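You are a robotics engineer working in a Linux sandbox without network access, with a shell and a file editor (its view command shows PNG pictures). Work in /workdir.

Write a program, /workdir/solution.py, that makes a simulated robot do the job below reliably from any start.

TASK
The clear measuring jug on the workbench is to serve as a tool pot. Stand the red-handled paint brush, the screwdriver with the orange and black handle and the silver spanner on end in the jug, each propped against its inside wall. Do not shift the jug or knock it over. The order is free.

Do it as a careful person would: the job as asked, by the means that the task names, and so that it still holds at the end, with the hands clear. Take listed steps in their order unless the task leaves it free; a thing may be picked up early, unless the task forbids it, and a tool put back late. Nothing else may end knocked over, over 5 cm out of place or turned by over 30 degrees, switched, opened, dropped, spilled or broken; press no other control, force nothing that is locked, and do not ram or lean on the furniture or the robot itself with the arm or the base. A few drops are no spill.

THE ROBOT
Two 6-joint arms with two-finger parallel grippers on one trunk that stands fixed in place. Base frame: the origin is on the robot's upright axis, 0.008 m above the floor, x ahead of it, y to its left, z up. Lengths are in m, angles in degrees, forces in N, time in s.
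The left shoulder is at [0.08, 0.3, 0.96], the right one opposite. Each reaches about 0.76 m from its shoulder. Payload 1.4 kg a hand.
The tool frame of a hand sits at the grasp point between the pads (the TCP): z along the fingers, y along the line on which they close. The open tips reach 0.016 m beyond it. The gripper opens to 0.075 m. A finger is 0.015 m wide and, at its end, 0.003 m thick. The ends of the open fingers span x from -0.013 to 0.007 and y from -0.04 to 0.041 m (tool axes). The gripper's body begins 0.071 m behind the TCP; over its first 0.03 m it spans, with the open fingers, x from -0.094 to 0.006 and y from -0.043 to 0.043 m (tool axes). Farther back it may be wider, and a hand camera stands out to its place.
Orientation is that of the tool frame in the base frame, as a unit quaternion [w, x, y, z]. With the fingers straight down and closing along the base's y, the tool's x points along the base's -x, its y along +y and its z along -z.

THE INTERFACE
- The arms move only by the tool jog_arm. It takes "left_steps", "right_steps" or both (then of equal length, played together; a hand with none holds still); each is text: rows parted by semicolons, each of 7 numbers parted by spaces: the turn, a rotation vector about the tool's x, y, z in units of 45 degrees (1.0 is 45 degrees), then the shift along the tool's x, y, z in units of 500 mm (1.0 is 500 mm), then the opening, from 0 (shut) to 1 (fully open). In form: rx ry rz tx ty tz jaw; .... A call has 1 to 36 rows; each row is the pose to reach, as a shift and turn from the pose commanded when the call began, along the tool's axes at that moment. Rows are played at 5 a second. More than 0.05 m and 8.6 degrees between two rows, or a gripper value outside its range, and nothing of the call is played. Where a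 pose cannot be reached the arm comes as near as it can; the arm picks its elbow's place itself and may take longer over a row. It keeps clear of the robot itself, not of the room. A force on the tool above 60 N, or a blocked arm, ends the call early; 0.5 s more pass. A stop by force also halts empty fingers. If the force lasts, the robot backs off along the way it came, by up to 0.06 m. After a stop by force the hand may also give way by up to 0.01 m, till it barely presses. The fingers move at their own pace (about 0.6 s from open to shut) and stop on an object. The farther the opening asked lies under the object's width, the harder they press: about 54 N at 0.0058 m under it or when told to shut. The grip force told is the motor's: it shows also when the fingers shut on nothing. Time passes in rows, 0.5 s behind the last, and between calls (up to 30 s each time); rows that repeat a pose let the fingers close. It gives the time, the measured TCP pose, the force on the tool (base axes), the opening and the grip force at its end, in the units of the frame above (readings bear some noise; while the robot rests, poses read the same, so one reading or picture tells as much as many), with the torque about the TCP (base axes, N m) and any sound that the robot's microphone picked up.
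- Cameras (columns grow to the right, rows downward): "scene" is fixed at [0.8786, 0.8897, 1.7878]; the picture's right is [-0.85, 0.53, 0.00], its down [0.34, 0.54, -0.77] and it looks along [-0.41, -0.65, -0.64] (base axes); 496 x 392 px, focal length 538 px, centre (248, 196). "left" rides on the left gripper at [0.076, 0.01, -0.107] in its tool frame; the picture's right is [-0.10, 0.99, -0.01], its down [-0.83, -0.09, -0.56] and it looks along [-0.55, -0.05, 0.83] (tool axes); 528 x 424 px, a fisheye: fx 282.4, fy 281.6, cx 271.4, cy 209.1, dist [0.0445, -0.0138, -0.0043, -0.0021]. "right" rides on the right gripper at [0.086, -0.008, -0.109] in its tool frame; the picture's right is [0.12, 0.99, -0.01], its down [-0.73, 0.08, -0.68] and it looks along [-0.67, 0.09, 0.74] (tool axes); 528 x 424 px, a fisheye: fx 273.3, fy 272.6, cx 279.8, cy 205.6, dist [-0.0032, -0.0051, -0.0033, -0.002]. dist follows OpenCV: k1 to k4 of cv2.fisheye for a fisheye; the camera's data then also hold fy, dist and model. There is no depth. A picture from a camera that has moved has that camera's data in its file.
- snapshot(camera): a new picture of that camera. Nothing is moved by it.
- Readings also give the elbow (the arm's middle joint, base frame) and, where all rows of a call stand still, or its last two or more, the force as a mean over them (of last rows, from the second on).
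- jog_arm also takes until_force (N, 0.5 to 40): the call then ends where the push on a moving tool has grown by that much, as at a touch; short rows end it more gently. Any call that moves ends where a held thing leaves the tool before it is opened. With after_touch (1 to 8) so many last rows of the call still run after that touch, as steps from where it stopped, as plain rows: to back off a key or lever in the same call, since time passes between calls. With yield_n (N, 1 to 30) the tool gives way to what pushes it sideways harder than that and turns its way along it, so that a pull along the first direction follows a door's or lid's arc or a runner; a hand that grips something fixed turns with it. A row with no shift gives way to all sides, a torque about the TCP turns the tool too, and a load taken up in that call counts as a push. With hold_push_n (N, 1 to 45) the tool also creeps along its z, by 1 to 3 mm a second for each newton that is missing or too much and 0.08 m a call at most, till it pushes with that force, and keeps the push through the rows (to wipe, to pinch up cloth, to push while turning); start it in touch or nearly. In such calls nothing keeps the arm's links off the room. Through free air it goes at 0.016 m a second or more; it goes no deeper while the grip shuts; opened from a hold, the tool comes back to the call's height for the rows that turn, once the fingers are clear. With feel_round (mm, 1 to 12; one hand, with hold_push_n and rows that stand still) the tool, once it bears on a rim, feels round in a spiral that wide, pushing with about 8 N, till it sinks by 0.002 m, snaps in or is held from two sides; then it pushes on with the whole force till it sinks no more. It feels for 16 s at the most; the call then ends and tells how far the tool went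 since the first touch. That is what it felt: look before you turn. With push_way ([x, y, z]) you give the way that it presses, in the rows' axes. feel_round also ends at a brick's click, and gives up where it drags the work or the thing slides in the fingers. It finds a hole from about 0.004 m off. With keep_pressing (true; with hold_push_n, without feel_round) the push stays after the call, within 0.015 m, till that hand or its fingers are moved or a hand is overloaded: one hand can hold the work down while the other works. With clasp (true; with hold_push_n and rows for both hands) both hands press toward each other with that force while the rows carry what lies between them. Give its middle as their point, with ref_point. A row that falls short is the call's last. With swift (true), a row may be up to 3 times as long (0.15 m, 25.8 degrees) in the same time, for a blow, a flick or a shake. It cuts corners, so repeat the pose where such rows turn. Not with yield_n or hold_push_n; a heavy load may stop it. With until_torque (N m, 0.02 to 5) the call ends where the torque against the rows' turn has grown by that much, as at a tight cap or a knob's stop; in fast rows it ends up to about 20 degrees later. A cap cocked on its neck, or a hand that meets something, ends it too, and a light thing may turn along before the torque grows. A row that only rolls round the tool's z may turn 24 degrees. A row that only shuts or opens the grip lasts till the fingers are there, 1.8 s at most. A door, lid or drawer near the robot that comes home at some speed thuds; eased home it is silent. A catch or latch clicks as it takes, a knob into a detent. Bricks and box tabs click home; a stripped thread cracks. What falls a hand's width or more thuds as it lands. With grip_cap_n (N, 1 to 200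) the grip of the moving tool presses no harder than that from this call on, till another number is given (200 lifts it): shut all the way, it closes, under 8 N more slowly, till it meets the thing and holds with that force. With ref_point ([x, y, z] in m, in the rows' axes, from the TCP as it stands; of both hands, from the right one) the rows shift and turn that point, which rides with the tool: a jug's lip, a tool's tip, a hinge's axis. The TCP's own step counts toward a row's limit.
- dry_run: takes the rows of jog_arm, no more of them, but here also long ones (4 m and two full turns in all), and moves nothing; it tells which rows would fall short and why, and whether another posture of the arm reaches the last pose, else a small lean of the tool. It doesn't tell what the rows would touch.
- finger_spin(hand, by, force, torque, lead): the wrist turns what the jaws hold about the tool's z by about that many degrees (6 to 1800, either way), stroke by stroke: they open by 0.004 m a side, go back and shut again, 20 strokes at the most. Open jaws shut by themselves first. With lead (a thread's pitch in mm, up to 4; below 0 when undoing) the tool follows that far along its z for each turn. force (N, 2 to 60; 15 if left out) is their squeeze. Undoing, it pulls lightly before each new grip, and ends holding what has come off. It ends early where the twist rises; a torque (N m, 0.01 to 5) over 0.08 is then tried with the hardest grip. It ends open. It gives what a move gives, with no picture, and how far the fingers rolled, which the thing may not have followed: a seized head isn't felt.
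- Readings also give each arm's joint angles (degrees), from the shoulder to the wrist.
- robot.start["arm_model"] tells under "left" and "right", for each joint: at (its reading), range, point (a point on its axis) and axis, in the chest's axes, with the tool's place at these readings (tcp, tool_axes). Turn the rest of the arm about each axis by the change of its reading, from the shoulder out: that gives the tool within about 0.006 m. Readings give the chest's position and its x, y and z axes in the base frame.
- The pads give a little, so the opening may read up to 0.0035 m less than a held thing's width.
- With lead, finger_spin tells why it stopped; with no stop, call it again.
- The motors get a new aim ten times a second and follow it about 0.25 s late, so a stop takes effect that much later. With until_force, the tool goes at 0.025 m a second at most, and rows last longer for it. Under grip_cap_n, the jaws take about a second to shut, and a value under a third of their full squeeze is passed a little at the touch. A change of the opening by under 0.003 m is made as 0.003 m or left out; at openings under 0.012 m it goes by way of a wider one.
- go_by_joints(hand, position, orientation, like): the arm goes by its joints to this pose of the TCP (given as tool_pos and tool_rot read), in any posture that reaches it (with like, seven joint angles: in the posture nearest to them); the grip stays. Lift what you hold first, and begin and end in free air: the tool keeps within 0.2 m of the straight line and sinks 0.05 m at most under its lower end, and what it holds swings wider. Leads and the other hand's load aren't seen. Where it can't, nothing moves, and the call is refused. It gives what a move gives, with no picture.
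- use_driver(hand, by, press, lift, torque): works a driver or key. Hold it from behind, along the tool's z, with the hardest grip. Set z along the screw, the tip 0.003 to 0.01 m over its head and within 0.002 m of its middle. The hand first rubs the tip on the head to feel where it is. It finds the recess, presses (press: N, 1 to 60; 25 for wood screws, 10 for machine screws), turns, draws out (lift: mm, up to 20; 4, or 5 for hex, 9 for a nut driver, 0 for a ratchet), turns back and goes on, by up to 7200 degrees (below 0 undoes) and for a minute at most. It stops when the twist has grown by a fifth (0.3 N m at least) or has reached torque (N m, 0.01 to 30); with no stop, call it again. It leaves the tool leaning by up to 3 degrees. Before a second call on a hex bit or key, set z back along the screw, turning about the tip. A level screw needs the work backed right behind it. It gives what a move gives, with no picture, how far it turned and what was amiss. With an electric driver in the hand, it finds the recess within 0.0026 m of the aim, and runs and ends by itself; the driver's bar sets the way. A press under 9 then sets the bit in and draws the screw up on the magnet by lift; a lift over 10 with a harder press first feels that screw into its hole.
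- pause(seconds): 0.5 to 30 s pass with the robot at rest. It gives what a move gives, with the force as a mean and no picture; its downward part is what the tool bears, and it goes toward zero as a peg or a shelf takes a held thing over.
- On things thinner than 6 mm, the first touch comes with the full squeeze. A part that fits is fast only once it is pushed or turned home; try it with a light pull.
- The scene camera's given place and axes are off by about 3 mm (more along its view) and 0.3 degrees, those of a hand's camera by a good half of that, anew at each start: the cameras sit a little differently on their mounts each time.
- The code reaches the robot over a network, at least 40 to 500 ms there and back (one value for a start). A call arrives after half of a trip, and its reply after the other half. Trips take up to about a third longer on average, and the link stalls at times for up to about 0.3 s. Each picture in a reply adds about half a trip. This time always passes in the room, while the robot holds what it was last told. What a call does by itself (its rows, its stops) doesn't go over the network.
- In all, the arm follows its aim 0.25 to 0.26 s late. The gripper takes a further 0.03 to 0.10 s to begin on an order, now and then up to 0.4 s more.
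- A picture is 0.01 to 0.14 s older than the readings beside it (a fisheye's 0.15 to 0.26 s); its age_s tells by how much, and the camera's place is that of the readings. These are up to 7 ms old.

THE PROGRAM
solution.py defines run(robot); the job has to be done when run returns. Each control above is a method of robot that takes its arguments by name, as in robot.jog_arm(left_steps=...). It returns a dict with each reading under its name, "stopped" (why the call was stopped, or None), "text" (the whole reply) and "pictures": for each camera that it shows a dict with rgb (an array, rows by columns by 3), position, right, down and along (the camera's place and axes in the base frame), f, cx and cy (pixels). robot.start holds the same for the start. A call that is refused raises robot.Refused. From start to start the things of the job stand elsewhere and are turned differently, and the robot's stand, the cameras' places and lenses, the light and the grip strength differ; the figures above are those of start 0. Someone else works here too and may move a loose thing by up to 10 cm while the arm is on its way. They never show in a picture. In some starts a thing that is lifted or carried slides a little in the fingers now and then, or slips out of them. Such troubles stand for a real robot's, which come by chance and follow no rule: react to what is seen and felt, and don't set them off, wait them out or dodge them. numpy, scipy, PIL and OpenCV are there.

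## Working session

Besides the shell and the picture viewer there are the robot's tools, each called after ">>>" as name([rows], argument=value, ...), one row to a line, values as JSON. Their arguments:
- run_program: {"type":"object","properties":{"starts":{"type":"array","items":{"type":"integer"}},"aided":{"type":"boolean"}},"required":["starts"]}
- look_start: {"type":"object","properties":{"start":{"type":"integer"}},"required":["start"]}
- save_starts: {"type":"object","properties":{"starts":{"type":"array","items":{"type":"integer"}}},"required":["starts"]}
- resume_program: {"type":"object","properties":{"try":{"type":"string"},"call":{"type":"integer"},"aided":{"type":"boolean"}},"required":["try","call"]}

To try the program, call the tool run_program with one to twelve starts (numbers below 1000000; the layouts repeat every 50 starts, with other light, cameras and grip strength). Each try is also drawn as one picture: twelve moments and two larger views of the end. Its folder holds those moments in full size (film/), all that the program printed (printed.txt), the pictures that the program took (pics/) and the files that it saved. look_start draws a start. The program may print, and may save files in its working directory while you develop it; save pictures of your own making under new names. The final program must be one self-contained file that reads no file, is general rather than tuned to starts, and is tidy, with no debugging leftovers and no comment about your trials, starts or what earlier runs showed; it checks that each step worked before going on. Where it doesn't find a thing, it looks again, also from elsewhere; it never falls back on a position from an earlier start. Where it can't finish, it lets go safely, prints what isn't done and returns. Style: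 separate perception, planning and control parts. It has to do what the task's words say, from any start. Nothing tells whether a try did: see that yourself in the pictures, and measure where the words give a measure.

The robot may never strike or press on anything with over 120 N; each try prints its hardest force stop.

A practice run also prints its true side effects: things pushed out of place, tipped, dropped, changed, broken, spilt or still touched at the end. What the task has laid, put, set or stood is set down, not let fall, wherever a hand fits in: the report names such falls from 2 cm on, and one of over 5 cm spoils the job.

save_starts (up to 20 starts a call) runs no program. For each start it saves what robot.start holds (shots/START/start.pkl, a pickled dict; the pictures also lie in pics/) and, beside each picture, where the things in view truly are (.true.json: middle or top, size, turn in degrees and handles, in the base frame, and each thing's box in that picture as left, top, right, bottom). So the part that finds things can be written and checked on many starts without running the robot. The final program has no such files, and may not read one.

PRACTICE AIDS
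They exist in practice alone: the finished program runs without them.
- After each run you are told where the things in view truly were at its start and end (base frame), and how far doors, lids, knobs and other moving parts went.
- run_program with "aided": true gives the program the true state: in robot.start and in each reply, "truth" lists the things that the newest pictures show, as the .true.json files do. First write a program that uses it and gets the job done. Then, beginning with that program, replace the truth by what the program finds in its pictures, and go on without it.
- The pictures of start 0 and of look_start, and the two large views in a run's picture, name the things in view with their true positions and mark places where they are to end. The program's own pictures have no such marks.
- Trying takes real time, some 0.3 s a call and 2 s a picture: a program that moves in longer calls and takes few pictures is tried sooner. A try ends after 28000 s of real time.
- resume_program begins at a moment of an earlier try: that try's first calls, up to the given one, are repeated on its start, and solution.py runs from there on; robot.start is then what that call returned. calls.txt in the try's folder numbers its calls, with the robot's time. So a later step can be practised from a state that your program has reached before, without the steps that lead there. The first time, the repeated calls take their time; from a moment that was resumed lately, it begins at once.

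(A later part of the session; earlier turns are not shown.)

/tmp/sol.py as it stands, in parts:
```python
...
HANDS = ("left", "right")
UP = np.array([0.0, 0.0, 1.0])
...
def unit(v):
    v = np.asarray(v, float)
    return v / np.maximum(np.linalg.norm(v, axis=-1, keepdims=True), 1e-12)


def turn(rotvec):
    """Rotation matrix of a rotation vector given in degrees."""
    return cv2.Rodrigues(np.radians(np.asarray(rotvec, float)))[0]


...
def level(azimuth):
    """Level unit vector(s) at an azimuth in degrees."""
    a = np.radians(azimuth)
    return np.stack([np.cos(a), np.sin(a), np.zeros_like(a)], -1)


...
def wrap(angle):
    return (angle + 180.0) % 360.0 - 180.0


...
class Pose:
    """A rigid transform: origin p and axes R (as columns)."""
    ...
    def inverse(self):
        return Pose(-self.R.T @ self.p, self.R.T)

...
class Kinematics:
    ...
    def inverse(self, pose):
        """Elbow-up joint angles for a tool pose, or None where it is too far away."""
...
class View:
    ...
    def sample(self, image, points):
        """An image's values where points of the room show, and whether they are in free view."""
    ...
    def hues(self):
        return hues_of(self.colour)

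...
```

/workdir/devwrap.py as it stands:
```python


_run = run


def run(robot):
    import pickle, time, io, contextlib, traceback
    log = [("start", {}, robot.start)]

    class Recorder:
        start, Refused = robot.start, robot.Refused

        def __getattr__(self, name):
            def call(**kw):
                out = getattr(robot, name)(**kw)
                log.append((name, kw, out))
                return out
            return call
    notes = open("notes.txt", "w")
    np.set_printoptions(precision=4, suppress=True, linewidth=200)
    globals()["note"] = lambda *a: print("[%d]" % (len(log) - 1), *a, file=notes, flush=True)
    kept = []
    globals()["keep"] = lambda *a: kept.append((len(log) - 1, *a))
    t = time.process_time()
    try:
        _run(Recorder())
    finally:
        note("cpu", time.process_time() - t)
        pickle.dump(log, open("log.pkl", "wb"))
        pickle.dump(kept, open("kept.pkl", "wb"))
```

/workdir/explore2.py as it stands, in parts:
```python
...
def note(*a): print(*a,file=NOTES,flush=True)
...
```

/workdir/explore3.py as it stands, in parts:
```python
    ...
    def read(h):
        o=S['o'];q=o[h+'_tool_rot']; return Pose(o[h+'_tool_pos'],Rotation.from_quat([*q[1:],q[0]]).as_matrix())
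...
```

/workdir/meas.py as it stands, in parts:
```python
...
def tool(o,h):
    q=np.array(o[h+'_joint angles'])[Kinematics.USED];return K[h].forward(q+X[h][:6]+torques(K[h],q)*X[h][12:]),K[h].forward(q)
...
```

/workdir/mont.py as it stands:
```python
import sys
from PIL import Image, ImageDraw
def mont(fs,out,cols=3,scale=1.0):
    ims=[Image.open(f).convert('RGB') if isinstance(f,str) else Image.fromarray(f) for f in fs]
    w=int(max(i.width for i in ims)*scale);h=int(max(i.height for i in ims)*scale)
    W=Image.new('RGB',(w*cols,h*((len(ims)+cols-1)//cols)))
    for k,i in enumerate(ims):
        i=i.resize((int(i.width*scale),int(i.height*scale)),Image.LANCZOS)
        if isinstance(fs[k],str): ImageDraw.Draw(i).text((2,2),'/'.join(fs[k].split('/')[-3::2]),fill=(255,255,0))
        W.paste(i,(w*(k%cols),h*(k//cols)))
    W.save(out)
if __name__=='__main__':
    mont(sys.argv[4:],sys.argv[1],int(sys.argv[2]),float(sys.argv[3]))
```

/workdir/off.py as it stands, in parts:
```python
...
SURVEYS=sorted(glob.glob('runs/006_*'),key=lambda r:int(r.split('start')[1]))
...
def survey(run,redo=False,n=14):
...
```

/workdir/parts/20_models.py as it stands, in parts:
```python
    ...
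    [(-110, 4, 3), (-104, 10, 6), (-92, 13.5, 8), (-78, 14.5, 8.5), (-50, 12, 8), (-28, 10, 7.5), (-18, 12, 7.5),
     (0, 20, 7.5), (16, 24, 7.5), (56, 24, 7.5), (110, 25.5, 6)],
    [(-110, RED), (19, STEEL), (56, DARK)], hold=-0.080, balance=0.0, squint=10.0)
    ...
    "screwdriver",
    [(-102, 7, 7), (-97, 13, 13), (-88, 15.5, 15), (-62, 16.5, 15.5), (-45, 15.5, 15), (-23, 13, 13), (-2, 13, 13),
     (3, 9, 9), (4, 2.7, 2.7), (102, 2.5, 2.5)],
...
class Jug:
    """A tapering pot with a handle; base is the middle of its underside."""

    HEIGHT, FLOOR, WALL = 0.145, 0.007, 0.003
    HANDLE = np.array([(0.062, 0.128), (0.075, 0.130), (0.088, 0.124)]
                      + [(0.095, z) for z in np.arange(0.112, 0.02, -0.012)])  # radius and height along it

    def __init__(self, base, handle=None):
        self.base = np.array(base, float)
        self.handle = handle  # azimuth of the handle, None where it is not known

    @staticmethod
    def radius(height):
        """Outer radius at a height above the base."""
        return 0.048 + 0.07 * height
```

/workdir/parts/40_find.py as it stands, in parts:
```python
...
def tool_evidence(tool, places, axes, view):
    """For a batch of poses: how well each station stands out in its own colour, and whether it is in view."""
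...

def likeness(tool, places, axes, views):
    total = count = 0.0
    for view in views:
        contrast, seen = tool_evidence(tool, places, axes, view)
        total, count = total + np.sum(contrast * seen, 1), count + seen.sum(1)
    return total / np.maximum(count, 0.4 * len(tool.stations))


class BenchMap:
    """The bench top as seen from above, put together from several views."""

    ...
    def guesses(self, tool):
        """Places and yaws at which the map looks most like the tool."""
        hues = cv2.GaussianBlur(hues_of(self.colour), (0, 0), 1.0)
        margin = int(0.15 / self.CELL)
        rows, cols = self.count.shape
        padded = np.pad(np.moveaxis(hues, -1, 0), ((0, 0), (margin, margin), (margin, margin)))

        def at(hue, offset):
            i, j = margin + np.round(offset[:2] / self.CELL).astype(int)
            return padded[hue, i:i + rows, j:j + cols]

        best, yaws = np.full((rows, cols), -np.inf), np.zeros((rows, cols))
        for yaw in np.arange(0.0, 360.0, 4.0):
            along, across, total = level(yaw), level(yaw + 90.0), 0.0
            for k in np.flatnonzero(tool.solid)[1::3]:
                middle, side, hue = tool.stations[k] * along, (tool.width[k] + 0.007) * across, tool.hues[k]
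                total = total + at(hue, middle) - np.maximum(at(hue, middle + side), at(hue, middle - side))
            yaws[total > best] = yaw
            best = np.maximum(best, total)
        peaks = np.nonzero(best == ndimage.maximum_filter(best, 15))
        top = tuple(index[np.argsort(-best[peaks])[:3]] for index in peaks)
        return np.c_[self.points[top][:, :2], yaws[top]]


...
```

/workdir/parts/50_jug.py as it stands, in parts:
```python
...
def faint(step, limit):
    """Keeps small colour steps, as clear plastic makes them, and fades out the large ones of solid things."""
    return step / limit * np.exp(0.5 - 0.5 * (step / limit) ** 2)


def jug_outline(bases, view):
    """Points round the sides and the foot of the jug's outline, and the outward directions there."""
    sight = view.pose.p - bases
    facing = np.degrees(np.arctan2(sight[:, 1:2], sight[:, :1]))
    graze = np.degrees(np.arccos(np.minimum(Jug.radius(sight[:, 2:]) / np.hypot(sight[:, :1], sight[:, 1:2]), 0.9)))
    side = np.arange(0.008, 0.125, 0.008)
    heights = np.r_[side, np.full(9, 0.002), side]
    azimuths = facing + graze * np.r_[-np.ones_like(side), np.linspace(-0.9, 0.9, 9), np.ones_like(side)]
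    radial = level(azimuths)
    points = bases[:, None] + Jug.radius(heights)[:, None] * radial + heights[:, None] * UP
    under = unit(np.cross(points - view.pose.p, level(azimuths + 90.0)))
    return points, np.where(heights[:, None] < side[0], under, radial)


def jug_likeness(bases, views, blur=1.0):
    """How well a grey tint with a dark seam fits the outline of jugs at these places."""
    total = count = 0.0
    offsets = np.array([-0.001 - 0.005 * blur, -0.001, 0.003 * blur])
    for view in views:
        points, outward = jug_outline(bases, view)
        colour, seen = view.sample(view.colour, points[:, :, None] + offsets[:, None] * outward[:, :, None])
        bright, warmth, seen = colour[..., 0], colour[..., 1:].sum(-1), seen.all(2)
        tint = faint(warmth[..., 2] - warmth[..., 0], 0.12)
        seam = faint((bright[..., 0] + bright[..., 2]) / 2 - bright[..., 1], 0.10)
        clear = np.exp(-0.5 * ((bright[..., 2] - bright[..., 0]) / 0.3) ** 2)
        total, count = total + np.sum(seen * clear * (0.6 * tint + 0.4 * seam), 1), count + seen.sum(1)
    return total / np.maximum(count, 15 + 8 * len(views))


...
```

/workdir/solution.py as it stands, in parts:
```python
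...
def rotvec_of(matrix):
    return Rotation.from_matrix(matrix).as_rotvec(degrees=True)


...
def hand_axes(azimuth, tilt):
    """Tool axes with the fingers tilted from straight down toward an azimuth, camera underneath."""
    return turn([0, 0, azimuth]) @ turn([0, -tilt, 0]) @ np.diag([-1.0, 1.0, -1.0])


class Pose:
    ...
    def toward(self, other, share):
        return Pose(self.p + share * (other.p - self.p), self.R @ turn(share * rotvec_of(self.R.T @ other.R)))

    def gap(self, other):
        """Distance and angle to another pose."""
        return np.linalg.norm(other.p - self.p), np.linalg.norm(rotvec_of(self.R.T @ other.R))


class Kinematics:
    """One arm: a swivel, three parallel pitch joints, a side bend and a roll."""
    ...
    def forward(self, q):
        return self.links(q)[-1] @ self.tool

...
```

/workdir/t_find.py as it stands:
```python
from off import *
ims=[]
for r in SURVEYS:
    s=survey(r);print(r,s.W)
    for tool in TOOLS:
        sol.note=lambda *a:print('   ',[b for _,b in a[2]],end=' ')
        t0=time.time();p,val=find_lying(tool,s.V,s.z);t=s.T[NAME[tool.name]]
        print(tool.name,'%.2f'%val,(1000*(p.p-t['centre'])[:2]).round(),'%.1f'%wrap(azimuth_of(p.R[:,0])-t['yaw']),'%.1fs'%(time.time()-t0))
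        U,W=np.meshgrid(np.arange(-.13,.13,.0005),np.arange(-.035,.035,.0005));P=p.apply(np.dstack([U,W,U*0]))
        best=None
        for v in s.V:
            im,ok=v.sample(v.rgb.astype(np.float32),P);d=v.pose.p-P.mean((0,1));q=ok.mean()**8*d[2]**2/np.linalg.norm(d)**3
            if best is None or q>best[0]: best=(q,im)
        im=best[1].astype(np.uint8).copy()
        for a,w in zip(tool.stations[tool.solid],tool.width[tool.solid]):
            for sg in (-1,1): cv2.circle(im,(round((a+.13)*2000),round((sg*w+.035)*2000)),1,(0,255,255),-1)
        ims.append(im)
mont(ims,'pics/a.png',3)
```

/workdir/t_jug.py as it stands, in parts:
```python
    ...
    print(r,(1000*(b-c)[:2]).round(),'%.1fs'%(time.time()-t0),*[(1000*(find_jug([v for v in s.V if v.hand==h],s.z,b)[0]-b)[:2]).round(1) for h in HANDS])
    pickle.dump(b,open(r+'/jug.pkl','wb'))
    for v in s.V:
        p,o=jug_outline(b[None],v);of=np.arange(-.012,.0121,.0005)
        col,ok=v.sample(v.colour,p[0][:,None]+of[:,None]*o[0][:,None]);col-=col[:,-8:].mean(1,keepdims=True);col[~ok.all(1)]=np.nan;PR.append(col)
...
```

View /workdir/pics/a.png

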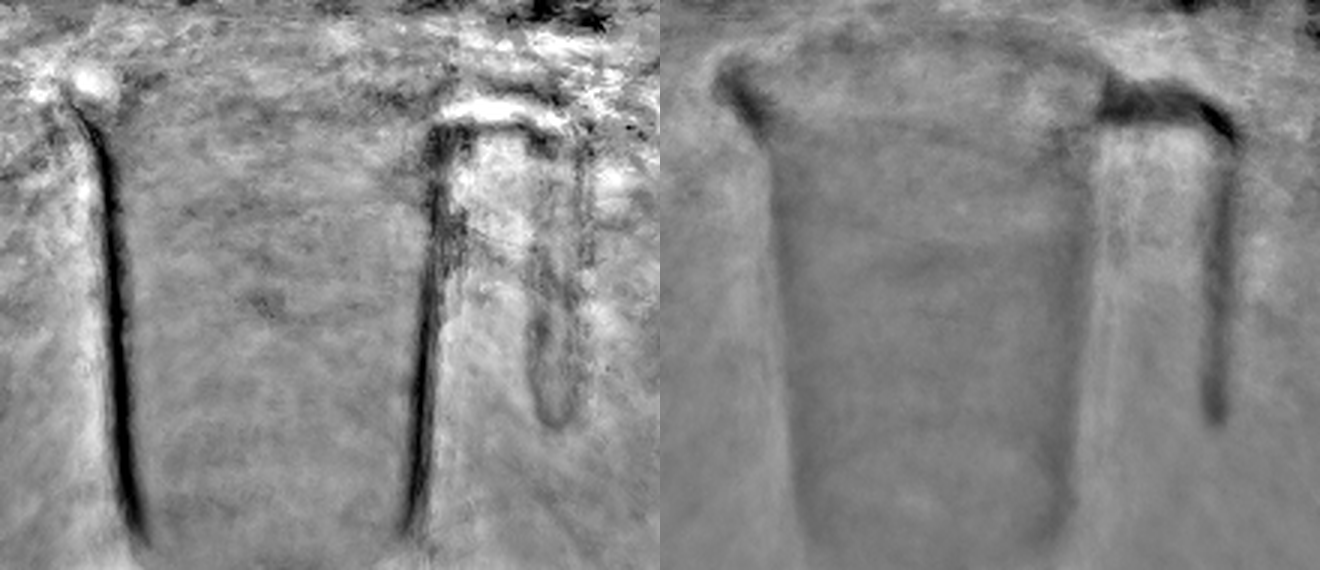

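```bash
cd /workdir && python - <<'EOF'
s=open('parts/50_jug.py').read()
s=s.replace("offsets = np.array([-0.001 - 0.005 * blur, -0.001, 0.003 * blur])","offsets = 0.0055 * blur * np.array([-1.0, 0.0, 1.0]) - 0.0025")
s=s.replace("np.full(9, 0.002)","np.full(9, 0.003)").replace("bright[..., 1], 0.10)","bright[..., 1], 0.20)")
s+='''

def find_handle(base, views):
    """Azimuth of the jug's handle, or None where no direction stands out."""
    azimuths = np.arange(0.0, 360.0, 2.0)
    points = base + Jug.HANDLE[:, :1] * level(azimuths)[:, None] + Jug.HANDLE[:, 1:] * UP
    total = count = 0.0
    for view in views:
        across = unit(np.cross(np.gradient(points, axis=1), points - view.pose.p))
        colour, seen = view.sample(view.colour, np.stack([points - 0.014 * across, points, points + 0.014 * across]))
        warmth, seen = colour[..., 1:].sum(-1), seen.all(0)
        strip = faint(warmth[0] - warmth[1], 0.08) + faint(warmth[2] - warmth[1], 0.08)
        total, count = total + np.sum(seen * strip, 1) / 2, count + seen.sum(1)
    value = total / np.maximum(count, 30)
    best = azimuths[value.argmax()]
    lead = value.max() - value[np.abs(wrap(azimuths - best)) > 20.0].max()
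    note("handle", best, value.max(), lead)
    return best if lead > 0.1 else None
'''
open('parts/50_jug.py','w').write(s)
s=open('parts/20_models.py').read()
s=s.replace("""[(0.062, 0.128), (0.075, 0.130), (0.088, 0.124)]
                      + [(0.095, z) for z in np.arange(0.112, 0.02, -0.012)])""","""[(0.064, 0.135), (0.074, 0.135), (0.084, 0.133), (0.093, 0.127)]
                      + [(0.096, z) for z in np.arange(0.116, 0.03, -0.01)])""")
s=s.replace("(16, 24, 7.5), (56, 24, 7.5), (110, 25.5, 6)","(16, 24.5, 7.5), (56, 25, 7.5), (110, 26.5, 6)")
s=s.replace("[(-102, 7, 7), (-97, 13, 13), (-88, 15.5, 15)","[(-103, 8, 8), (-98, 13.5, 13.5), (-88, 16, 15)")
open('parts/20_models.py','w').write(s)
s=open('parts/40_find.py').read()
s=s.replace('''def likeness(tool, places, axes, views):
    total = count = 0.0
    for view in views:
        contrast, seen = tool_evidence(tool, places, axes, view)
        total, count = total + np.sum(contrast * seen, 1), count + seen.sum(1)
    return total / np.maximum(count, 0.4 * len(tool.stations))
''','''def likeness(tool, places, axes, views):
    """For a batch of poses: the tool's contrast, as a mean over its colours that needs all of them."""
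    groups = (tool.hues[:, None] == np.unique(tool.hues)).astype(float)
    total = count = 0.0
    for view in views:
        contrast, seen = tool_evidence(tool, places, axes, view)
        total, count = total + (contrast * seen) @ groups, count + seen @ groups
    merit = np.arcsinh(5.0 * total / np.maximum(count, 1.0))
    return np.sinh(np.sum(merit * count, 1) / np.maximum(count.sum(1), 0.4 * len(tool.stations))) / 5.0
''')
s=s.replace('''            along, across, total = level(yaw), level(yaw + 90.0), 0.0
            for k in np.flatnonzero(tool.solid)[1::3]:
                middle, side, hue = tool.stations[k] * along, (tool.width[k] + 0.007) * across, tool.hues[k]
                total = total + at(hue, middle) - np.maximum(at(hue, middle + side), at(hue, middle - side))
''','''            along, across, parts = level(yaw), level(yaw + 90.0), {}
            for k in np.flatnonzero(tool.solid)[1::3]:
                middle, side, hue = tool.stations[k] * along, (tool.width[k] + 0.007) * across, tool.hues[k]
                parts.setdefault(hue, []).append(
                    at(hue, middle) - np.maximum(at(hue, middle + side), at(hue, middle - side)))
            total = sum(np.arcsinh(5.0 * sum(part) / len(part)) for part in parts.values())
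''').replace("[:3]] for index in peaks","[:4]] for index in peaks")
open('parts/40_find.py','w').write(s)
s=open('t_jug.py').read()
s=s.replace("    pickle.dump(b,","    sol.note=print;print(t['yaw']%360,end=' ');find_handle(b,s.V)\n    pickle.dump(b,").split("    for v in s.V:\n")[0]
open('t_jug.py','w').write(s)
EOF
python t_jug.py; python t_find.py | grep -v runs | sed 's/^ *//' | paste - - -
```

```text
    [0.67, 0.15, 0.11, 0.11] runs/006_start3 [10.  4.] 2.2s [-0.7 -0.1] [1.5 1.4]
315.0 handle 314.0 0.37595991654829547 0.22861555787352297
    [0.71, 0.1, 0.18, 0.14] runs/006_start4 [-1.  4.] 2.6s [-0.2  0.7] [ 0.1 -0.2]
49.0 handle 50.0 0.6141026653820956 0.4896399654919589
    [0.62, 0.18, 0.07, 0.09] runs/006_start7 [-3. -9.] 2.2s [ 0.  -1.5] [0.8 2.3]
290.0 handle 284.0 0.4207279987824269 0.22142695636387788
    [0.68, 0.14, 0.14, 0.16] runs/006_start9 [  1. -11.] 2.2s [-0.6  0.4] [ 0.  -0.1]
70.0 handle 66.0 0.5402263679889717 0.3401165316062281
    [0.65, 0.18, 0.12, 0.1] runs/006_start13 [ 2. -8.] 2.1s [ 0.4 -0.7] [0.3 3.1]
342.0 handle 342.0 0.5087903173346269 0.31186731019882097
    [0.69, 0.19, 0.13, 0.13] runs/006_start18 [-5.  2.] 2.3s [-0.2  0.1] [0.5 0.8]
0.0 handle 356.0 0.3730341180578455 0.2335295986819577
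    [0.62, 0.14, 0.15, 0.11] runs/006_start21 [-1. 11.] 2.3s [ 0.8 -0.3] [0.6 2.7]
238.0 handle 238.0 0.462525463104248 0.32637258189739565
    [0.54, 0.13, 0.11, 0.1] runs/006_start23 [ 13. -15.] 2.2s [ 2.  -2.3] [-0.1  0.4]
269.0 handle 266.0 0.29574741826993284 0.18544656493530864
    [0.59, 0.2, 0.14, 0.16] runs/006_start26 [ 1. -5.] 2.3s [ 0.3 -0.3] [0.7 1. ]
271.0 handle 266.0 0.381473632085891 0.24378233036572639
    [0.56, 0.14, 0.12, 0.15] runs/006_start27 [-16.  -1.] 2.1s [-0.6  0.8] [0.9 0.6]
176.0 handle 176.0 0.4390264299180773 0.2839210484409074
    [0.68, 0.22, 0.15, 0.16] runs/006_start32 [-3.  7.] 2.0s [-0. -0.] [0.7 1. ]
203.0 handle 204.0 0.443745493888855 0.2407957122132585
    [0.62, 0.13, 0.12, 0.17] runs/006_start36 [16.  1.] 2.1s [ 0.5 -2.4] [1.2 1.4]
221.0 handle 222.0 0.4985110473632812 0.33596239675389655
[0.34, 0.14, 0.02, 0.01] screwdriver 0.34 [12. -1.] 0.6 0.9s	[0.64, 0.04, 0.06, 0.03] paint brush 0.64 [13. -2.] -0.0 0.9s	[0.42, 0.4, 0.15, 0.09, 0.1, 0.12, 0.13, 0.11] spanner 0.42 [1. 6.] 0.3 0.9s
[0.36, 0.13, 0.05, 0.04] screwdriver 0.36 [-1. -1.] 0.8 1.0s	[0.53, 0.02, 0.01, 0.02] paint brush 0.53 [0. 2.] 0.8 0.9s	[0.47, 0.38, -0.05, -0.05, -0.11, -0.11, -0.18, -0.17] spanner 0.47 [-9.  7.] -0.0 1.0s
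[0.46, 0.18, 0.06, -0.04] screwdriver 0.46 [-12.  -5.] -2.6 0.9s	[0.62, 0.01, 0.03, 0.06] paint brush 0.62 [-13. -14.] -1.7 0.9s	[0.52, 0.41, 0.02, 0.01, 0.03, 0.03, 0.01, 0.01] spanner 0.52 [-3. -9.] -1.3 1.0s
[0.27, 0.17, 0.11, -0.0] screwdriver 0.27 [-5.  1.] -2.5 0.9s	[0.67, -0.0, 0.02, 0.04] paint brush 0.67 [ -8. -15.] -1.6 0.9s	[0.53, 0.49, 0.03, 0.04, -0.02, -0.02, 0.02, 0.01] spanner 0.53 [  8. -11.] -2.4 0.9s
[0.48, 0.19, -0.03, -0.03] screwdriver 0.48 [-6. -4.] -2.4 0.9s	[0.62, 0.01, 0.06, 0.0] paint brush 0.62 [ -4. -15.] -1.6 0.8s	[0.49, 0.42, -0.04, -0.04, -0.02, -0.03, 0.07, 0.03] spanner 0.49 [ 6. -5.] -1.1 0.9s
[0.55, 0.18, -0.03, -0.01] screwdriver 0.55 [-7.  1.] -1.3 0.9s	[0.67, 0.03, -0.0, -0.02] paint brush 0.67 [-6. -5.] -0.1 0.9s	[0.47, 0.4, -0.03, -0.03, -0.03, -0.03, 0.14, 0.1] spanner 0.47 [-8.  2.] 0.4 0.9s
[0.33, 0.15, -0.05, 0.08] screwdriver 0.33 [1. 8.] -1.2 0.9s	[0.61, -0.02, -0.03, -0.04] paint brush 0.61 [ 3. 13.] 1.4 0.9s	[0.61, 0.57, 0.14, 0.08, -0.06, -0.05, -0.01, -0.01] spanner 0.61 [-7. 16.] 0.7 0.9s
[0.35, 0.14, 0.0, -0.02] screwdriver 0.35 [  5. -14.] -2.8 0.9s	[0.58, 0.01, -0.06, -0.07] paint brush 0.58 [  2. -21.] -2.0 0.9s	[0.46, 0.4, -0.09, -0.09, 0.0, 0.0, -0.07, -0.07] spanner 0.46 [ 21. -15.] -3.2 1.0s
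[0.51, 0.18, -0.01, 0.08] screwdriver 0.51 [-6. -2.] -1.7 1.0s	[0.64, 0.02, -0.0, 0.05] paint brush 0.64 [ -4. -10.] -0.9 0.9s	[0.43, 0.42, -0.01, -0.02, -0.02, -0.01, 0.14, 0.11] spanner 0.43 [-5. -4.] -0.7 1.0s
[0.4, 0.2, -0.02, 0.0] screwdriver 0.40 [-19.  -3.] 0.3 0.9s	[0.62, -0.02, 0.06, 0.06] paint brush 0.62 [-20.  -7.] -0.4 0.9s	[0.39, 0.35, 0.09, 0.06, 0.17, 0.14, 0.1, 0.09] spanner 0.39 [-17.   3.] -0.8 1.0s
[0.5, 0.15, 0.08, 0.11] screwdriver 0.50 [-0.  5.] -0.4 0.8s	[0.65, 0.02, 0.03, -0.01] paint brush 0.65 [-3. 10.] 0.5 0.9s	[0.49, 0.41, 0.09, 0.04, 0.19, 0.14, 0.16, 0.11] spanner 0.49 [-8.  9.] 0.5 1.0s
[0.6, 0.2, -0.02, -0.02] screwdriver 0.60 [13.  2.] -1.6 0.8s	[0.59, 0.03, -0.03, -0.02] paint brush 0.59 [15. -6.] -0.6 0.9s	[0.49, 0.45, 0.23, 0.16, 0.2, 0.16, 0.17, 0.1] spanner 0.49 [13.  1.] -0.1 1.0s
```

```bash
cd /workdir && python - <<'EOF'
s=open('parts/40_find.py').read()
s=s.replace('''    merit = np.arcsinh(5.0 * total / np.maximum(count, 1.0))
    return np.sinh(np.sum(merit * count, 1) / np.maximum(count.sum(1), 0.4 * len(tool.stations))) / 5.0
''','''    merit, weight = np.arcsinh(5.0 * total / np.maximum(count, 1.0)), count / groups.sum(0)
    return np.sinh(np.mean(merit * weight, 1) / np.maximum(weight.mean(1), 0.4)) / 5.0
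''')
open('parts/40_find.py','w').write(s)
EOF
python t_find.py | grep screwd | cut -c1-60 | paste - - ; python - <<'EOF'
from off import *
np.set_printoptions(precision=2)
for r in SURVEYS[:3]:
    s=survey(r)
    for h in HANDS[1:]:
        k=s.C[h].kinematics
        def read(o):
            q=o[h+'_tool_rot']; return Pose(o[h+'_tool_pos'],Rotation.from_quat([*q[1:],q[0]]).as_matrix())
        aim=read(s.L[0][2]);qp=k.inverse(aim);print(r,h,aim.p)
        for n,kw,o in s.L:
            if n=='jog_arm':
                x=np.array(kw[h+'_steps'].split(';')[-1].split(),float);aim=aim@Pose(x[3:6]*.5,turn(x[:3]*45))
                q=k.inverse(read(o));print('  move',(q-qp).round(),' lag',k.inverse(aim)-q,o[h+'_ft_force']);qp=q
print(k.points,k.low,k.high,k.tool.p,k.wrist)
print(s.L[1][2]['text'])
EOF
```

```text
    [0.36, 0.17, 0.02, 0.01] screwdriver 0.36 [11. -2.] 0.6 	    [0.38, 0.15, 0.04, 0.04] screwdriver 0.38 [-1. -1.] 0.7 
    [0.48, 0.2, 0.05, -0.03] screwdriver 0.48 [-12.  -5.] -2	    [0.29, 0.18, 0.09, -0.0] screwdriver 0.29 [-5.  1.] -2.4
    [0.49, 0.2, -0.03, -0.02] screwdriver 0.49 [-6. -4.] -2.	    [0.55, 0.2, -0.02, -0.01] screwdriver 0.55 [-7.  2.] -1.
    [0.35, 0.16, -0.05, 0.07] screwdriver 0.35 [1. 8.] -1.1 	    [0.36, 0.16, 0.0, -0.02] screwdriver 0.36 [  5. -14.] -2
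    [0.53, 0.2, -0.0, 0.07] screwdriver 0.53 [-6. -2.] -1.6 	    [0.43, 0.23, -0.02, 0.0] screwdriver 0.43 [-20.  -3.] 0.
    [0.5, 0.16, 0.07, 0.09] screwdriver 0.50 [-1.  6.] -0.4 	    [0.6, 0.22, -0.02, -0.01] screwdriver 0.60 [13.  2.] -1.
runs/006_start3 right [ 0.4  -0.3   0.88]
  move [  0.  -2. -14.  18.   0.   0.]  lag [-0.02  0.   -1.72  0.92 -0.   -0.13] [-0.8, -0.1, -3.0]
  move [  0. -25.   6.   0.  -0.  -0.]  lag [ 0.03 -0.23 -0.11  0.79 -0.23  0.06] [1.2, -0.5, 2.0]
  move [ 4.  8. -8. -9. -4. 78.]  lag [ 0.13  0.25  0.07 -0.86 -0.32  0.33] [-3.3, -0.8, -3.6]
  move [ -4.  21. -25.  -0.   3. -77.]  lag [-0.11  0.32 -0.   -0.42  0.29 -0.16] [-3.3, 0.3, -1.6]
  move [ -1. -19.  25.   4.   3. -73.]  lag [-0.13 -0.49  0.3   0.29  0.4  -0.23] [1.4, -0.5, 0.4]
  move [ 15.   6.  -5. -22.   2. -22.]  lag [-0.16  0.78 -0.56 -0.79 -0.02 -0.47] [-4.6, -1.7, -3.6]
  move [-12. -12.  15.  -8. -39.  50.]  lag [-0.28 -0.54  0.59 -0.59 -0.49  0.03] [3.6, 0.0, 2.4]
  move [ 22.   8. -19.  33.  34.  45.]  lag [-0.18  0.87 -1.09  0.71  0.12 -0.11] [-3.1, -2.1, -3.3]
runs/006_start4 right [ 0.28 -0.58  0.89]
  move [  0.  -2. -15.  17.   0.   0.]  lag [-0.2  -0.47 -0.63  0.29 -0.02 -0.31] [-1.1, 1.2, -3.0]
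  move [ 46. -25.   7.   1.  -0.  45.]  lag [ 0.49 -0.86  0.81  0.17  0.51  0.68] [1.6, 0.4, 1.0]
  move [  5.   7.  -7. -10.  -3.  79.]  lag [ 0.34  0.2  -0.1  -0.74 -0.22  0.55] [-0.5, 0.7, 0.4]
  move [ -4.  21. -25.  -0.   3. -77.]  lag [-0.18  1.19 -1.42  0.5   0.01 -0.6 ] [-6.4, -0.5, -4.7]
  move [ -1. -18.  23.   6.   3. -74.]  lag [-0.14 -0.62  0.42  0.15  0.06 -0.13] [0.9, 1.0, 0.2]
  move [ 15.   5.  -4. -23.   2. -22.]  lag [-0.17  0.57 -0.59 -0.53 -0.04 -0.36] [-5.2, -1.2, -3.6]
  move [-12. -12.  15.  -7. -40.  50.]  lag [-0.01 -0.72  0.75 -0.9  -0.08  0.46] [1.7, 0.7, 1.5]
  move [ 23.   9. -20.  33.  35.  45.]  lag [ 0.25  0.36 -0.5   0.21  0.41  0.49] [-2.2, -0.9, -2.2]
runs/006_start7 right [ 0.28 -0.58  0.89]
  move [ -0.  -1. -15.  18.   0.  -0.]  lag [ 0.31 -0.74 -0.58  0.36 -0.03  0.19] [0.7, 1.2, -2.0]
  move [ 48. -25.   7.   2.   0.  48.]  lag [-0.25 -0.93  1.22 -0.41  0.25 -0.27] [1.9, -0.6, 1.0]
  move [  3.   6.  -5. -12.  -4.  77.]  lag [ 0.2   0.85 -0.9  -0.33 -0.19  0.06] [-3.5, -0.5, -2.7]
  move [ -3.  24. -29.   2.   3. -78.]  lag [-0.25  0.08  0.41 -0.09  0.2  -0.12] [5.6, 0.7, 4.6]
  move [ -1. -20.  27.   5.   3. -73.]  lag [-0.05 -0.76  0.53  0.01  0.31 -0.25] [6.0, 0.5, 4.8]
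  move [ 15.   5.  -4. -24.   2. -23.]  lag [ 0.21  0.74 -0.73  0.05  0.24 -0.06] [4.0, 0.3, 3.6]
  move [-11. -11.  14.  -6. -39.  51.]  lag [-0.26 -0.89  1.03 -0.85 -0.38  0.23] [2.0, 0.1, 1.5]
  move [ 22.   9. -20.  33.  34.  44.]  lag [ 0.22  0.09  0.46 -0.24  0.38  0.65] [-4.3, -1.9, -3.9]
[[ 0.06 -0.3   0.92]
 [ 0.08 -0.3   0.96]
 [ 0.08 -0.3   1.22]
 [ 0.33 -0.3   1.28]
 [ 0.36 -0.3   1.21]
 [ 0.33 -0.3   1.17]] [-148.  -88.    2.  -88.    2. -118.] [173. 118. 175.  88. 178. 118.] [ 0.28 -0.3   1.04] [ 0.33 -0.3   1.21]
time: 1.4
left_tool_pos: [0.3966, 0.3008, 0.9635]
left_tool_rot: [-0.007, 0.0, 1.0, -0.004]
left_ft_force: [-0.4, 0.1, -1.8]
left_moment: [0.01, 0.01, 0.0]
left_grip_width: 0.0749
left_grip_force: 0.1
left_joint angles: [-0.3, 25.1, 0.0, 77.8, 78.0, 89.5, -0.3]
left_elbow: [0.1918, 0.3011, 1.1991]
right_tool_pos: [0.2776, -0.5826, 0.9632]
right_tool_rot: [-0.004, 0.002, 1.0, -0.003]
right_ft_force: [0.7, 1.2, -2.0]
right_moment: [-0.01, 0.0, -0.01]
right_grip_width: 0.0749
right_grip_force: 0.1
right_joint angles: [-47.0, 25.4, 0.0, 77.3, 77.3, 90.6, -46.8]
right_elbow: [0.1511, -0.397, 1.1989]
left joints allow a turn about the tool's z of: [120.0, -120.0]
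right joints allow a turn about the tool's z of: [170.0, -70.0]
chest position: [0.0002, -0.0, 0.9599]
chest axes: [[1.0, 0.0, 0.0], [0.0, 1.0, 0.0], [0.0, 0.0, 1.0]]
```

```bash
cd /workdir && cat > build.sh <<'EOF'
#!/bin/bash
# build.sh [final | main.py]
cd /workdir
if [ "$1" = final ]; then cat parts/*.py | python -c "
import sys,re
sys.stdout.write(''.join(l for l in sys.stdin if not re.match(r'\s*(note|keep)\(',l)))" > solution.py
else cat parts/*.py $1 devwrap.py > solution.py; fi
python -m py_compile solution.py && wc -l solution.py
EOF
chmod +x build.sh; cat > explore4.py <<'EOF'


def run(robot):
    st=robot.start
    chest=Pose(st['chest position'],np.transpose(st['chest axes']))
    K={h:Kinematics(st['arm_model'][h],chest) for h in HANDS}
    S={'o':st}
    def read(h):
        o=S['o'];q=o[h+'_tool_rot']; return Pose(o[h+'_tool_pos'],Rotation.from_quat([*q[1:],q[0]]).as_matrix())
    A={h:read(h) for h in HANDS}
    def go(T,step=.03,rep=1):
        n=int(max(max(A[h].gap(T[h])[0]/step,A[h].gap(T[h])[1]/7) for h in T))+1
        kw={}
        for h in T:
            rows=[]
            for i in list(range(1,n+1))+[n]*rep:
                d=A[h].inverse()@A[h].toward(T[h],i/n); rows.append(' '.join('%.6f'%v for v in [*rotvec_of(d.R)/45,*d.p/.5,.5]))
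            kw[h+'_steps']=';'.join(rows);A[h]=T[h]
        S['o']=o=robot.jog_arm(**kw)
        if o['stopped'] or [x for x in o if 'reach' in x]: print(o['stopped'],[o[x] for x in o if 'reach' in x])
    def P(h,sw,r,z,t,roll=0,daz=0):
        s=1 if h=='left' else -1
        return Pose([*(K[h].points[0]+r*level(-s*sw))[:2],z],hand_axes(-s*(sw+daz),t)@turn([0,0,s*roll]))
    go({h:Pose([*read(h).p[:2],max(.97,read(h).p[2])],read(h).R) for h in HANDS})
    def show(T,tag):
        note(tag,*[x for h in HANDS for x in (h[0],(1000*(read(h).p-T[h].p)).round(1),'%.1f'%read(h).gap(T[h])[1],(K[h].inverse(A[h])-K[h].inverse(read(h))).round(1))])
    for a in [(0,.42,.98,5,90),(0,.42,.93,5,90),(0,.42,.91,5,90),(0,.58,1.2,75,0),(0,.58,1.14,75,0),(0,.56,1.06,80,0),(0,.56,1.04,80,0)]:
        T={h:P(h,*a) for h in HANDS}
        go(T,.015);show(T,'go  ')
        S['o']=robot.pause(seconds=2);show(T,'wait')
        for i in range(4):
            go({h:K[h].forward(K[h].inverse(A[h])+K[h].inverse(T[h])-K[h].inverse(read(h))) for h in HANDS});show(T,'  it')
EOF
./build.sh explore4.py
```

```text
674 solution.py
```

>>> run_program(starts=[3], aided=true)

```text
start 3: the program ran to its end; ended at 70 s after 43 calls; force stops 0; side effects: none; picture: runs/007_start3/film.png
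truly, at the start (base frame, m): paint brush middle [0.683, -0.218, 0.86], turned 93.0 degrees; measuring jug middle [0.641, 0.039, 0.924], turned -45.0 degrees; cross screwdriver middle [0.543, -0.182, 0.867], turned 43.0 degrees; spanner middle [0.559, 0.238, 0.855], turned -43.0 degrees; thick screw middle [0.724, 0.269, 0.855], turned -9.0 degrees; thick screw middle [0.763, 0.294, 0.855], turned -56.0 degrees; thick screw middle [0.811, 0.3, 0.855], turned -19.0 degrees; right workbench drawer middle [0.768, -0.194, 0.711], slid to 0.0 (shut 0.0, open 0.515); steel plate middle [0.805, -0.185, 0.855], turned -79.0 degrees; pine block middle [0.814, -0.404, 0.873], turned -93.0 degrees; middle workbench drawer middle [0.791, 0.269, 0.711], slid to 0.0 (shut 0.0, open 0.515)
truly, at the end (base frame, m): paint brush middle [0.683, -0.218, 0.86], turned 93.0 degrees; measuring jug middle [0.641, 0.039, 0.924], turned -45.0 degrees; cross screwdriver middle [0.543, -0.182, 0.867], turned 43.0 degrees; spanner middle [0.633, 0.242, 0.855], turned -44.0 degrees; thick screw middle [0.724, 0.269, 0.855], turned -9.0 degrees; thick screw middle [0.763, 0.294, 0.855], turned -56.0 degrees; driver chuck middle [0.863, 0.332, 1.041], turned to 0.0 degrees (shut 0.0, open 360.0); thick screw middle [0.811, 0.3, 0.855], turned -19.0 degrees; pine block middle [0.814, -0.404, 0.873], turned -93.0 degrees; right started screw middle [0.816, 0.458, 0.908], slid to 0.0 (shut 0.0, open 0.022); steel plate middle [0.805, -0.185, 0.855], turned -79.0 degrees; driver trigger middle [0.917, 0.291, 0.997], slid to -0.0 (shut 0.0, open 0.007); cordless driver middle [0.935, 0.278, 0.981], turned 53.0 degrees; middle started screw middle [0.82, 0.528, 0.908], slid to 0.0 (shut 0.0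, open 0.022); bench battery charger middle [0.858, 0.146, 0.876], turned -85.0 degrees; wire brush middle [0.918, -0.326, 0.872], turned -88.0 degrees
truly, parts that move: right workbench drawer slides from 0 (shut) to 515 (open) mm: 0 at the start, 0 to 0 on the way, 0 at the end; middle workbench drawer slides from 0 (shut) to 515 (open) mm: 0 at the start, 0 to 0 on the way, 0 at the end; right started screw slides from 0 (shut) to 22 (open) mm: 0 at the start, 0 to 0 on the way, 0 at the end; driver chuck turns from 0 (shut) to 360 (open) degrees: 0 at the start, 0 to 0 on the way, 0 at the end; middle started screw slides from 0 (shut) to 22 (open) mm: 0 at the start, 0 to 0 on the way, 0 at the end; driver trigger slides from 0 (shut) to 7 (open) mm: -0 at the start, -0 to -0 on the way, -0 at the end
```

```bash
cd /workdir && cat $(ls -d runs/* | tail -1)/notes.txt
```

```text
[2] go   l [-1.8  1.7  0.3] 0.6 [ 0.1  0.2 -0.3 -0.1 -0.2 -0.4] r [-3.  -0.3  0.5] 0.5 [-0.1  0.3 -0.3 -0.4 -0.2 -0.3]
[3] wait l [-1.8  1.7  0.3] 0.6 [ 0.1  0.2 -0.3 -0.1 -0.2 -0.4] r [-3.  -0.3  0.5] 0.5 [-0.1  0.3 -0.3 -0.4 -0.2 -0.3]
[4]   it l [-0.5  0.9  1.1] 0.3 [ 0.2  0.3 -0.2 -0.3 -0.3 -0.6] r [2.  0.3 0.3] 0.6 [-0.2  0.4 -0.5  0.3 -0.4 -0.5]
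[5]   it l [ 0.3 -0.6  0.7] 0.5 [ 0.2  0.4 -0.2 -0.3 -0.1 -0.2] r [ 0.5  0.9 -0.6] 0.3 [-0.2  0.5 -0.8  0.7 -0.2 -0.3]
[6]   it l [ 1.2 -0.2  0.9] 0.4 [ 0.3  0.4  0.  -0.2  0.1  0.1] r [-0.2  0.1  0.5] 0.1 [-0.2  0.5 -0.7  0.5 -0.1 -0.2]
[7]   it l [0.9 0.  1.1] 0.4 [ 0.3  0.6  0.1 -0.1  0.2  0.5] r [-0.2 -0.3  0.5] 0.1 [-0.1  0.5 -0.5  0.3 -0.  -0. ]
[8] go   l [0.7 0.8 2.8] 0.0 [ 0.1 -0.1  0.7 -0.6  0.   0.1] r [2.  0.5 5.1] 0.4 [-0.  -0.1  1.3 -0.9  0.1  0.2]
[9] wait l [0.7 0.8 2.8] 0.0 [ 0.1 -0.1  0.7 -0.6  0.   0.1] r [2.  0.5 5.1] 0.4 [-0.  -0.1  1.3 -0.9  0.1  0.2]
[10]   it l [-0.6  0.  -1.6] 0.2 [ 0.1 -0.1  0.4 -0.4  0.   0.2] r [-0.8  0.2 -2.9] 0.1 [-0.  -0.   0.5 -0.3  0.1  0.1]
[11]   it l [-0.7  0.2 -1.7] 0.1 [ 0.1 -0.1  0.  -0.2  0.   0.2] r [-1.2  0.6 -2.9] 0.2 [-0.1  0.  -0.1  0.1  0.2  0.2]
[12]   it l [-0.9 -0.1 -1.3] 0.2 [ 0.1 -0.  -0.3 -0.   0.   0.1] r [0.5 0.2 1.5] 0.3 [-0.2 -0.   0.2 -0.1 -0.   0. ]
[13]   it l [-0.6  0.3 -0.5] 0.2 [ 0.1 -0.  -0.4 -0.   0.   0.1] r [ 0.4 -0.1  1.4] 0.2 [-0.2 -0.   0.5 -0.3 -0.1 -0.1]
[14] go   l [-0.1  0.6  4.1] 0.4 [ 0.1  0.6  0.  -0.2  0.   0. ] r [1.5 0.7 6.1] 0.7 [-0.1  0.5  0.6 -0.4 -0.1 -0.1]
[15] wait l [-0.1  0.9  4. ] 0.4 [ 0.1  0.6  0.  -0.2  0.   0.1] r [1.5 0.7 6.1] 0.7 [-0.1  0.5  0.6 -0.4 -0.1 -0.1]
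[16]   it l [-0.2  0.5 -0.1] 0.0 [ 0.2  0.7 -0.2 -0.1  0.   0.1] r [ 0.1 -0.6 -0.5] 0.3 [-0.1  0.6  0.3 -0.  -0.3 -0.2]
[17]   it l [-0.4  0.  -1.2] 0.1 [ 0.2  0.6 -0.3  0.   0.   0.1] r [-1.1  0.  -1.6] 0.3 [-0.   0.6 -0.   0.1  0.  -0.2]
[18]   it l [-0.7 -0.1 -1.2] 0.2 [ 0.2  0.6 -0.5  0.2  0.   0. ] r [-1.6  0.1 -1.6] 0.3 [ 0.   0.6 -0.4  0.1  0.2 -0.2]
[19]   it l [-0.7 -0.1 -1.2] 0.2 [ 0.2  0.5 -0.7  0.3  0.  -0.1] r [-1.1 -0.3 -1.4] 0.3 [ 0.1  0.6 -0.6  0.1  0.2 -0.1]
[20] go   l [-4.5  3.7 -0.1] 0.7 [ 0.6  0.6 -0.3 -1.   0.7  0.2] r [-2.2 -1.2  0.3] 0.2 [ 0.2  0.7 -0.9  0.3  0.4  0.1]
[21] wait l [-4.5  3.7 -0.1] 0.7 [ 0.6  0.6 -0.3 -1.   0.7  0.2] r [-2.2 -1.1  0.3] 0.3 [ 0.2  0.7 -0.9  0.3  0.4  0.2]
[22]   it l [ 0.5 -0.3  5.6] 1.2 [ 0.3  0.9 -0.3 -0.1  0.   0.3] r [-0.3 -0.8  0.4] 0.2 [ 0.2  0.7 -1.   0.4  0.3  0.3]
[23]   it l [ 1.6 -1.3 -0.8] 0.2 [ 0.2  0.5 -0.1 -0.   0.1  0.3] r [ 0.4 -0.4  0.8] 0.2 [ 0.3  0.6 -0.6  0.2  0.2  0.1]
[24]   it l [ 1.6 -0.3 -0.7] 0.2 [0.2 0.2 0.2 0.1 0.3 0.3] r [0.4 0.9 0.7] 0.3 [ 0.1  0.4 -0.2 -0.  -0.3 -0. ]
[25]   it l [ 1.2 -0.4 -3.7] 0.3 [ 0.2  0.1 -0.4  0.6  0.4  0.4] r [0.4 0.9 0.3] 0.1 [-0.   0.3 -0.  -0.  -0.2 -0.1]
[26] go   l [ 0.5 -0.6 -6. ] 1.0 [-0.  -0.5  0.2 -0.7  0.1  0. ] r [ 1.8  0.5 -7.3] 1.1 [-0.  -0.8  0.4 -0.7  0.1 -0.1]
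[27] wait l [ 0.6 -0.6 -6. ] 1.0 [-0.  -0.5  0.2 -0.7  0.1  0. ] r [ 1.8  0.6 -7.4] 1.1 [-0.  -0.8  0.4 -0.7  0.1 -0.1]
[28]   it l [ 1.4 -0.5 -1.8] 0.3 [-0.2 -0.9  0.4 -0.6 -0.3  0. ] r [-0.1 -0.3  1.3] 0.3 [-0.  -0.7  0.2 -0.4  0.  -0.2]
[29]   it l [0.  0.7 2.2] 0.5 [-0.2 -0.7  0.2 -0.2 -0.5  0.1] r [-0.1  0.1  0.8] 0.2 [-0.  -0.6  0.1 -0.1 -0.  -0.2]
[30]   it l [ 0.3 -1.   2.1] 0.5 [-0.2 -0.7  0.4 -0.1 -0.1  0.1] r [ 0.1 -0.7  1. ] 0.2 [ 0.  -0.5  0.   0.1 -0.  -0.2]
[31]   it l [-0.6  0.2 -0.2] 0.1 [-0.1 -0.6  0.4 -0.3 -0.1  0.1] r [-0.6 -0.5 -0.9] 0.3 [ 0.1 -0.4 -0.1 -0.1  0.  -0.1]
[32] go   l [ 1.3 -1.  -4.8] 1.0 [-0.1 -0.6  0.7 -1.1  0.1  0. ] r [ 0.1 -1.4 -5.6] 1.1 [ 0.2 -0.4  0.3 -1.   0.2  0.2]
[33] wait l [ 1.3 -0.9 -4.9] 1.0 [-0.1 -0.6  0.6 -1.   0.1  0. ] r [ 0.1 -1.4 -5.6] 1.1 [ 0.2 -0.4  0.3 -1.   0.2  0.2]
[34]   it l [0.4 0.  0. ] 0.3 [-0.2 -0.7  0.6 -0.7 -0.3  0. ] r [-0.3 -0.7 -1.7] 0.3 [ 0.3 -0.5  0.2 -1.   0.2  0.4]
[35]   it l [ 0.4  0.4 -0.1] 0.2 [-0.2 -0.8  0.5 -0.3 -0.4  0. ] r [0.4 0.1 0.3] 0.4 [ 0.3 -0.5 -0.  -0.5  0.4  0.1]
[36]   it l [ 0.4 -0.4 -0.1] 0.4 [-0.1 -0.9  0.4  0.  -0.   0.1] r [-0.1  0.  -0.9] 0.2 [ 0.3 -0.6 -0.2 -0.2  0.4 -0. ]
[37]   it l [-1.1  0.5 -1.2] 0.1 [-0.  -0.7  0.   0.1  0.   0.1] r [-0.1  0.  -0.9] 0.2 [ 0.4 -0.6 -0.4  0.   0.4 -0.2]
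[38] go   l [ 0.3 -0.1  9.3] 0.6 [-0.   0.6  0.9 -0.9 -0.  -0. ] r [-0.  -0.5  7.6] 0.7 [ 0.1  0.6  0.4 -0.3  0.1 -0.1]
[39] wait l [ 0.3 -0.1  9.4] 0.6 [-0.   0.6  0.9 -0.9 -0.  -0. ] r [-0.  -0.5  7.6] 0.7 [ 0.1  0.6  0.4 -0.3  0.1 -0.1]
[40]   it l [-0.6  0.2 -2.8] 0.1 [ 0.   0.5  0.4 -0.5  0.   0. ] r [-1.  -0.4 -1. ] 0.2 [ 0.2  0.7  0.  -0.   0.4 -0.3]
[41]   it l [-0.7  0.2 -3.2] 0.2 [ 0.   0.4  0.  -0.2  0.   0. ] r [-1.  -0.3 -1.2] 0.2 [ 0.3  0.8 -0.4  0.3  0.4 -0.1]
[42]   it l [-0.7 -0.3 -3.1] 0.3 [ 0.1  0.3 -0.4  0.   0.2  0. ] r [-0.5  0.7 -5.6] 0.6 [ 0.2  0.5 -0.8  0.5  0.4 -0. ]
[43]   it l [0.2 0.  0. ] 0.0 [ 0.1  0.3 -0.3  0.1  0.2  0. ] r [ 0.9  0.6 -2.4] 0.5 [-0.1  0.1 -0.6  0.2 -0.2  0.1]
[43] cpu 0.20715067699999995
```

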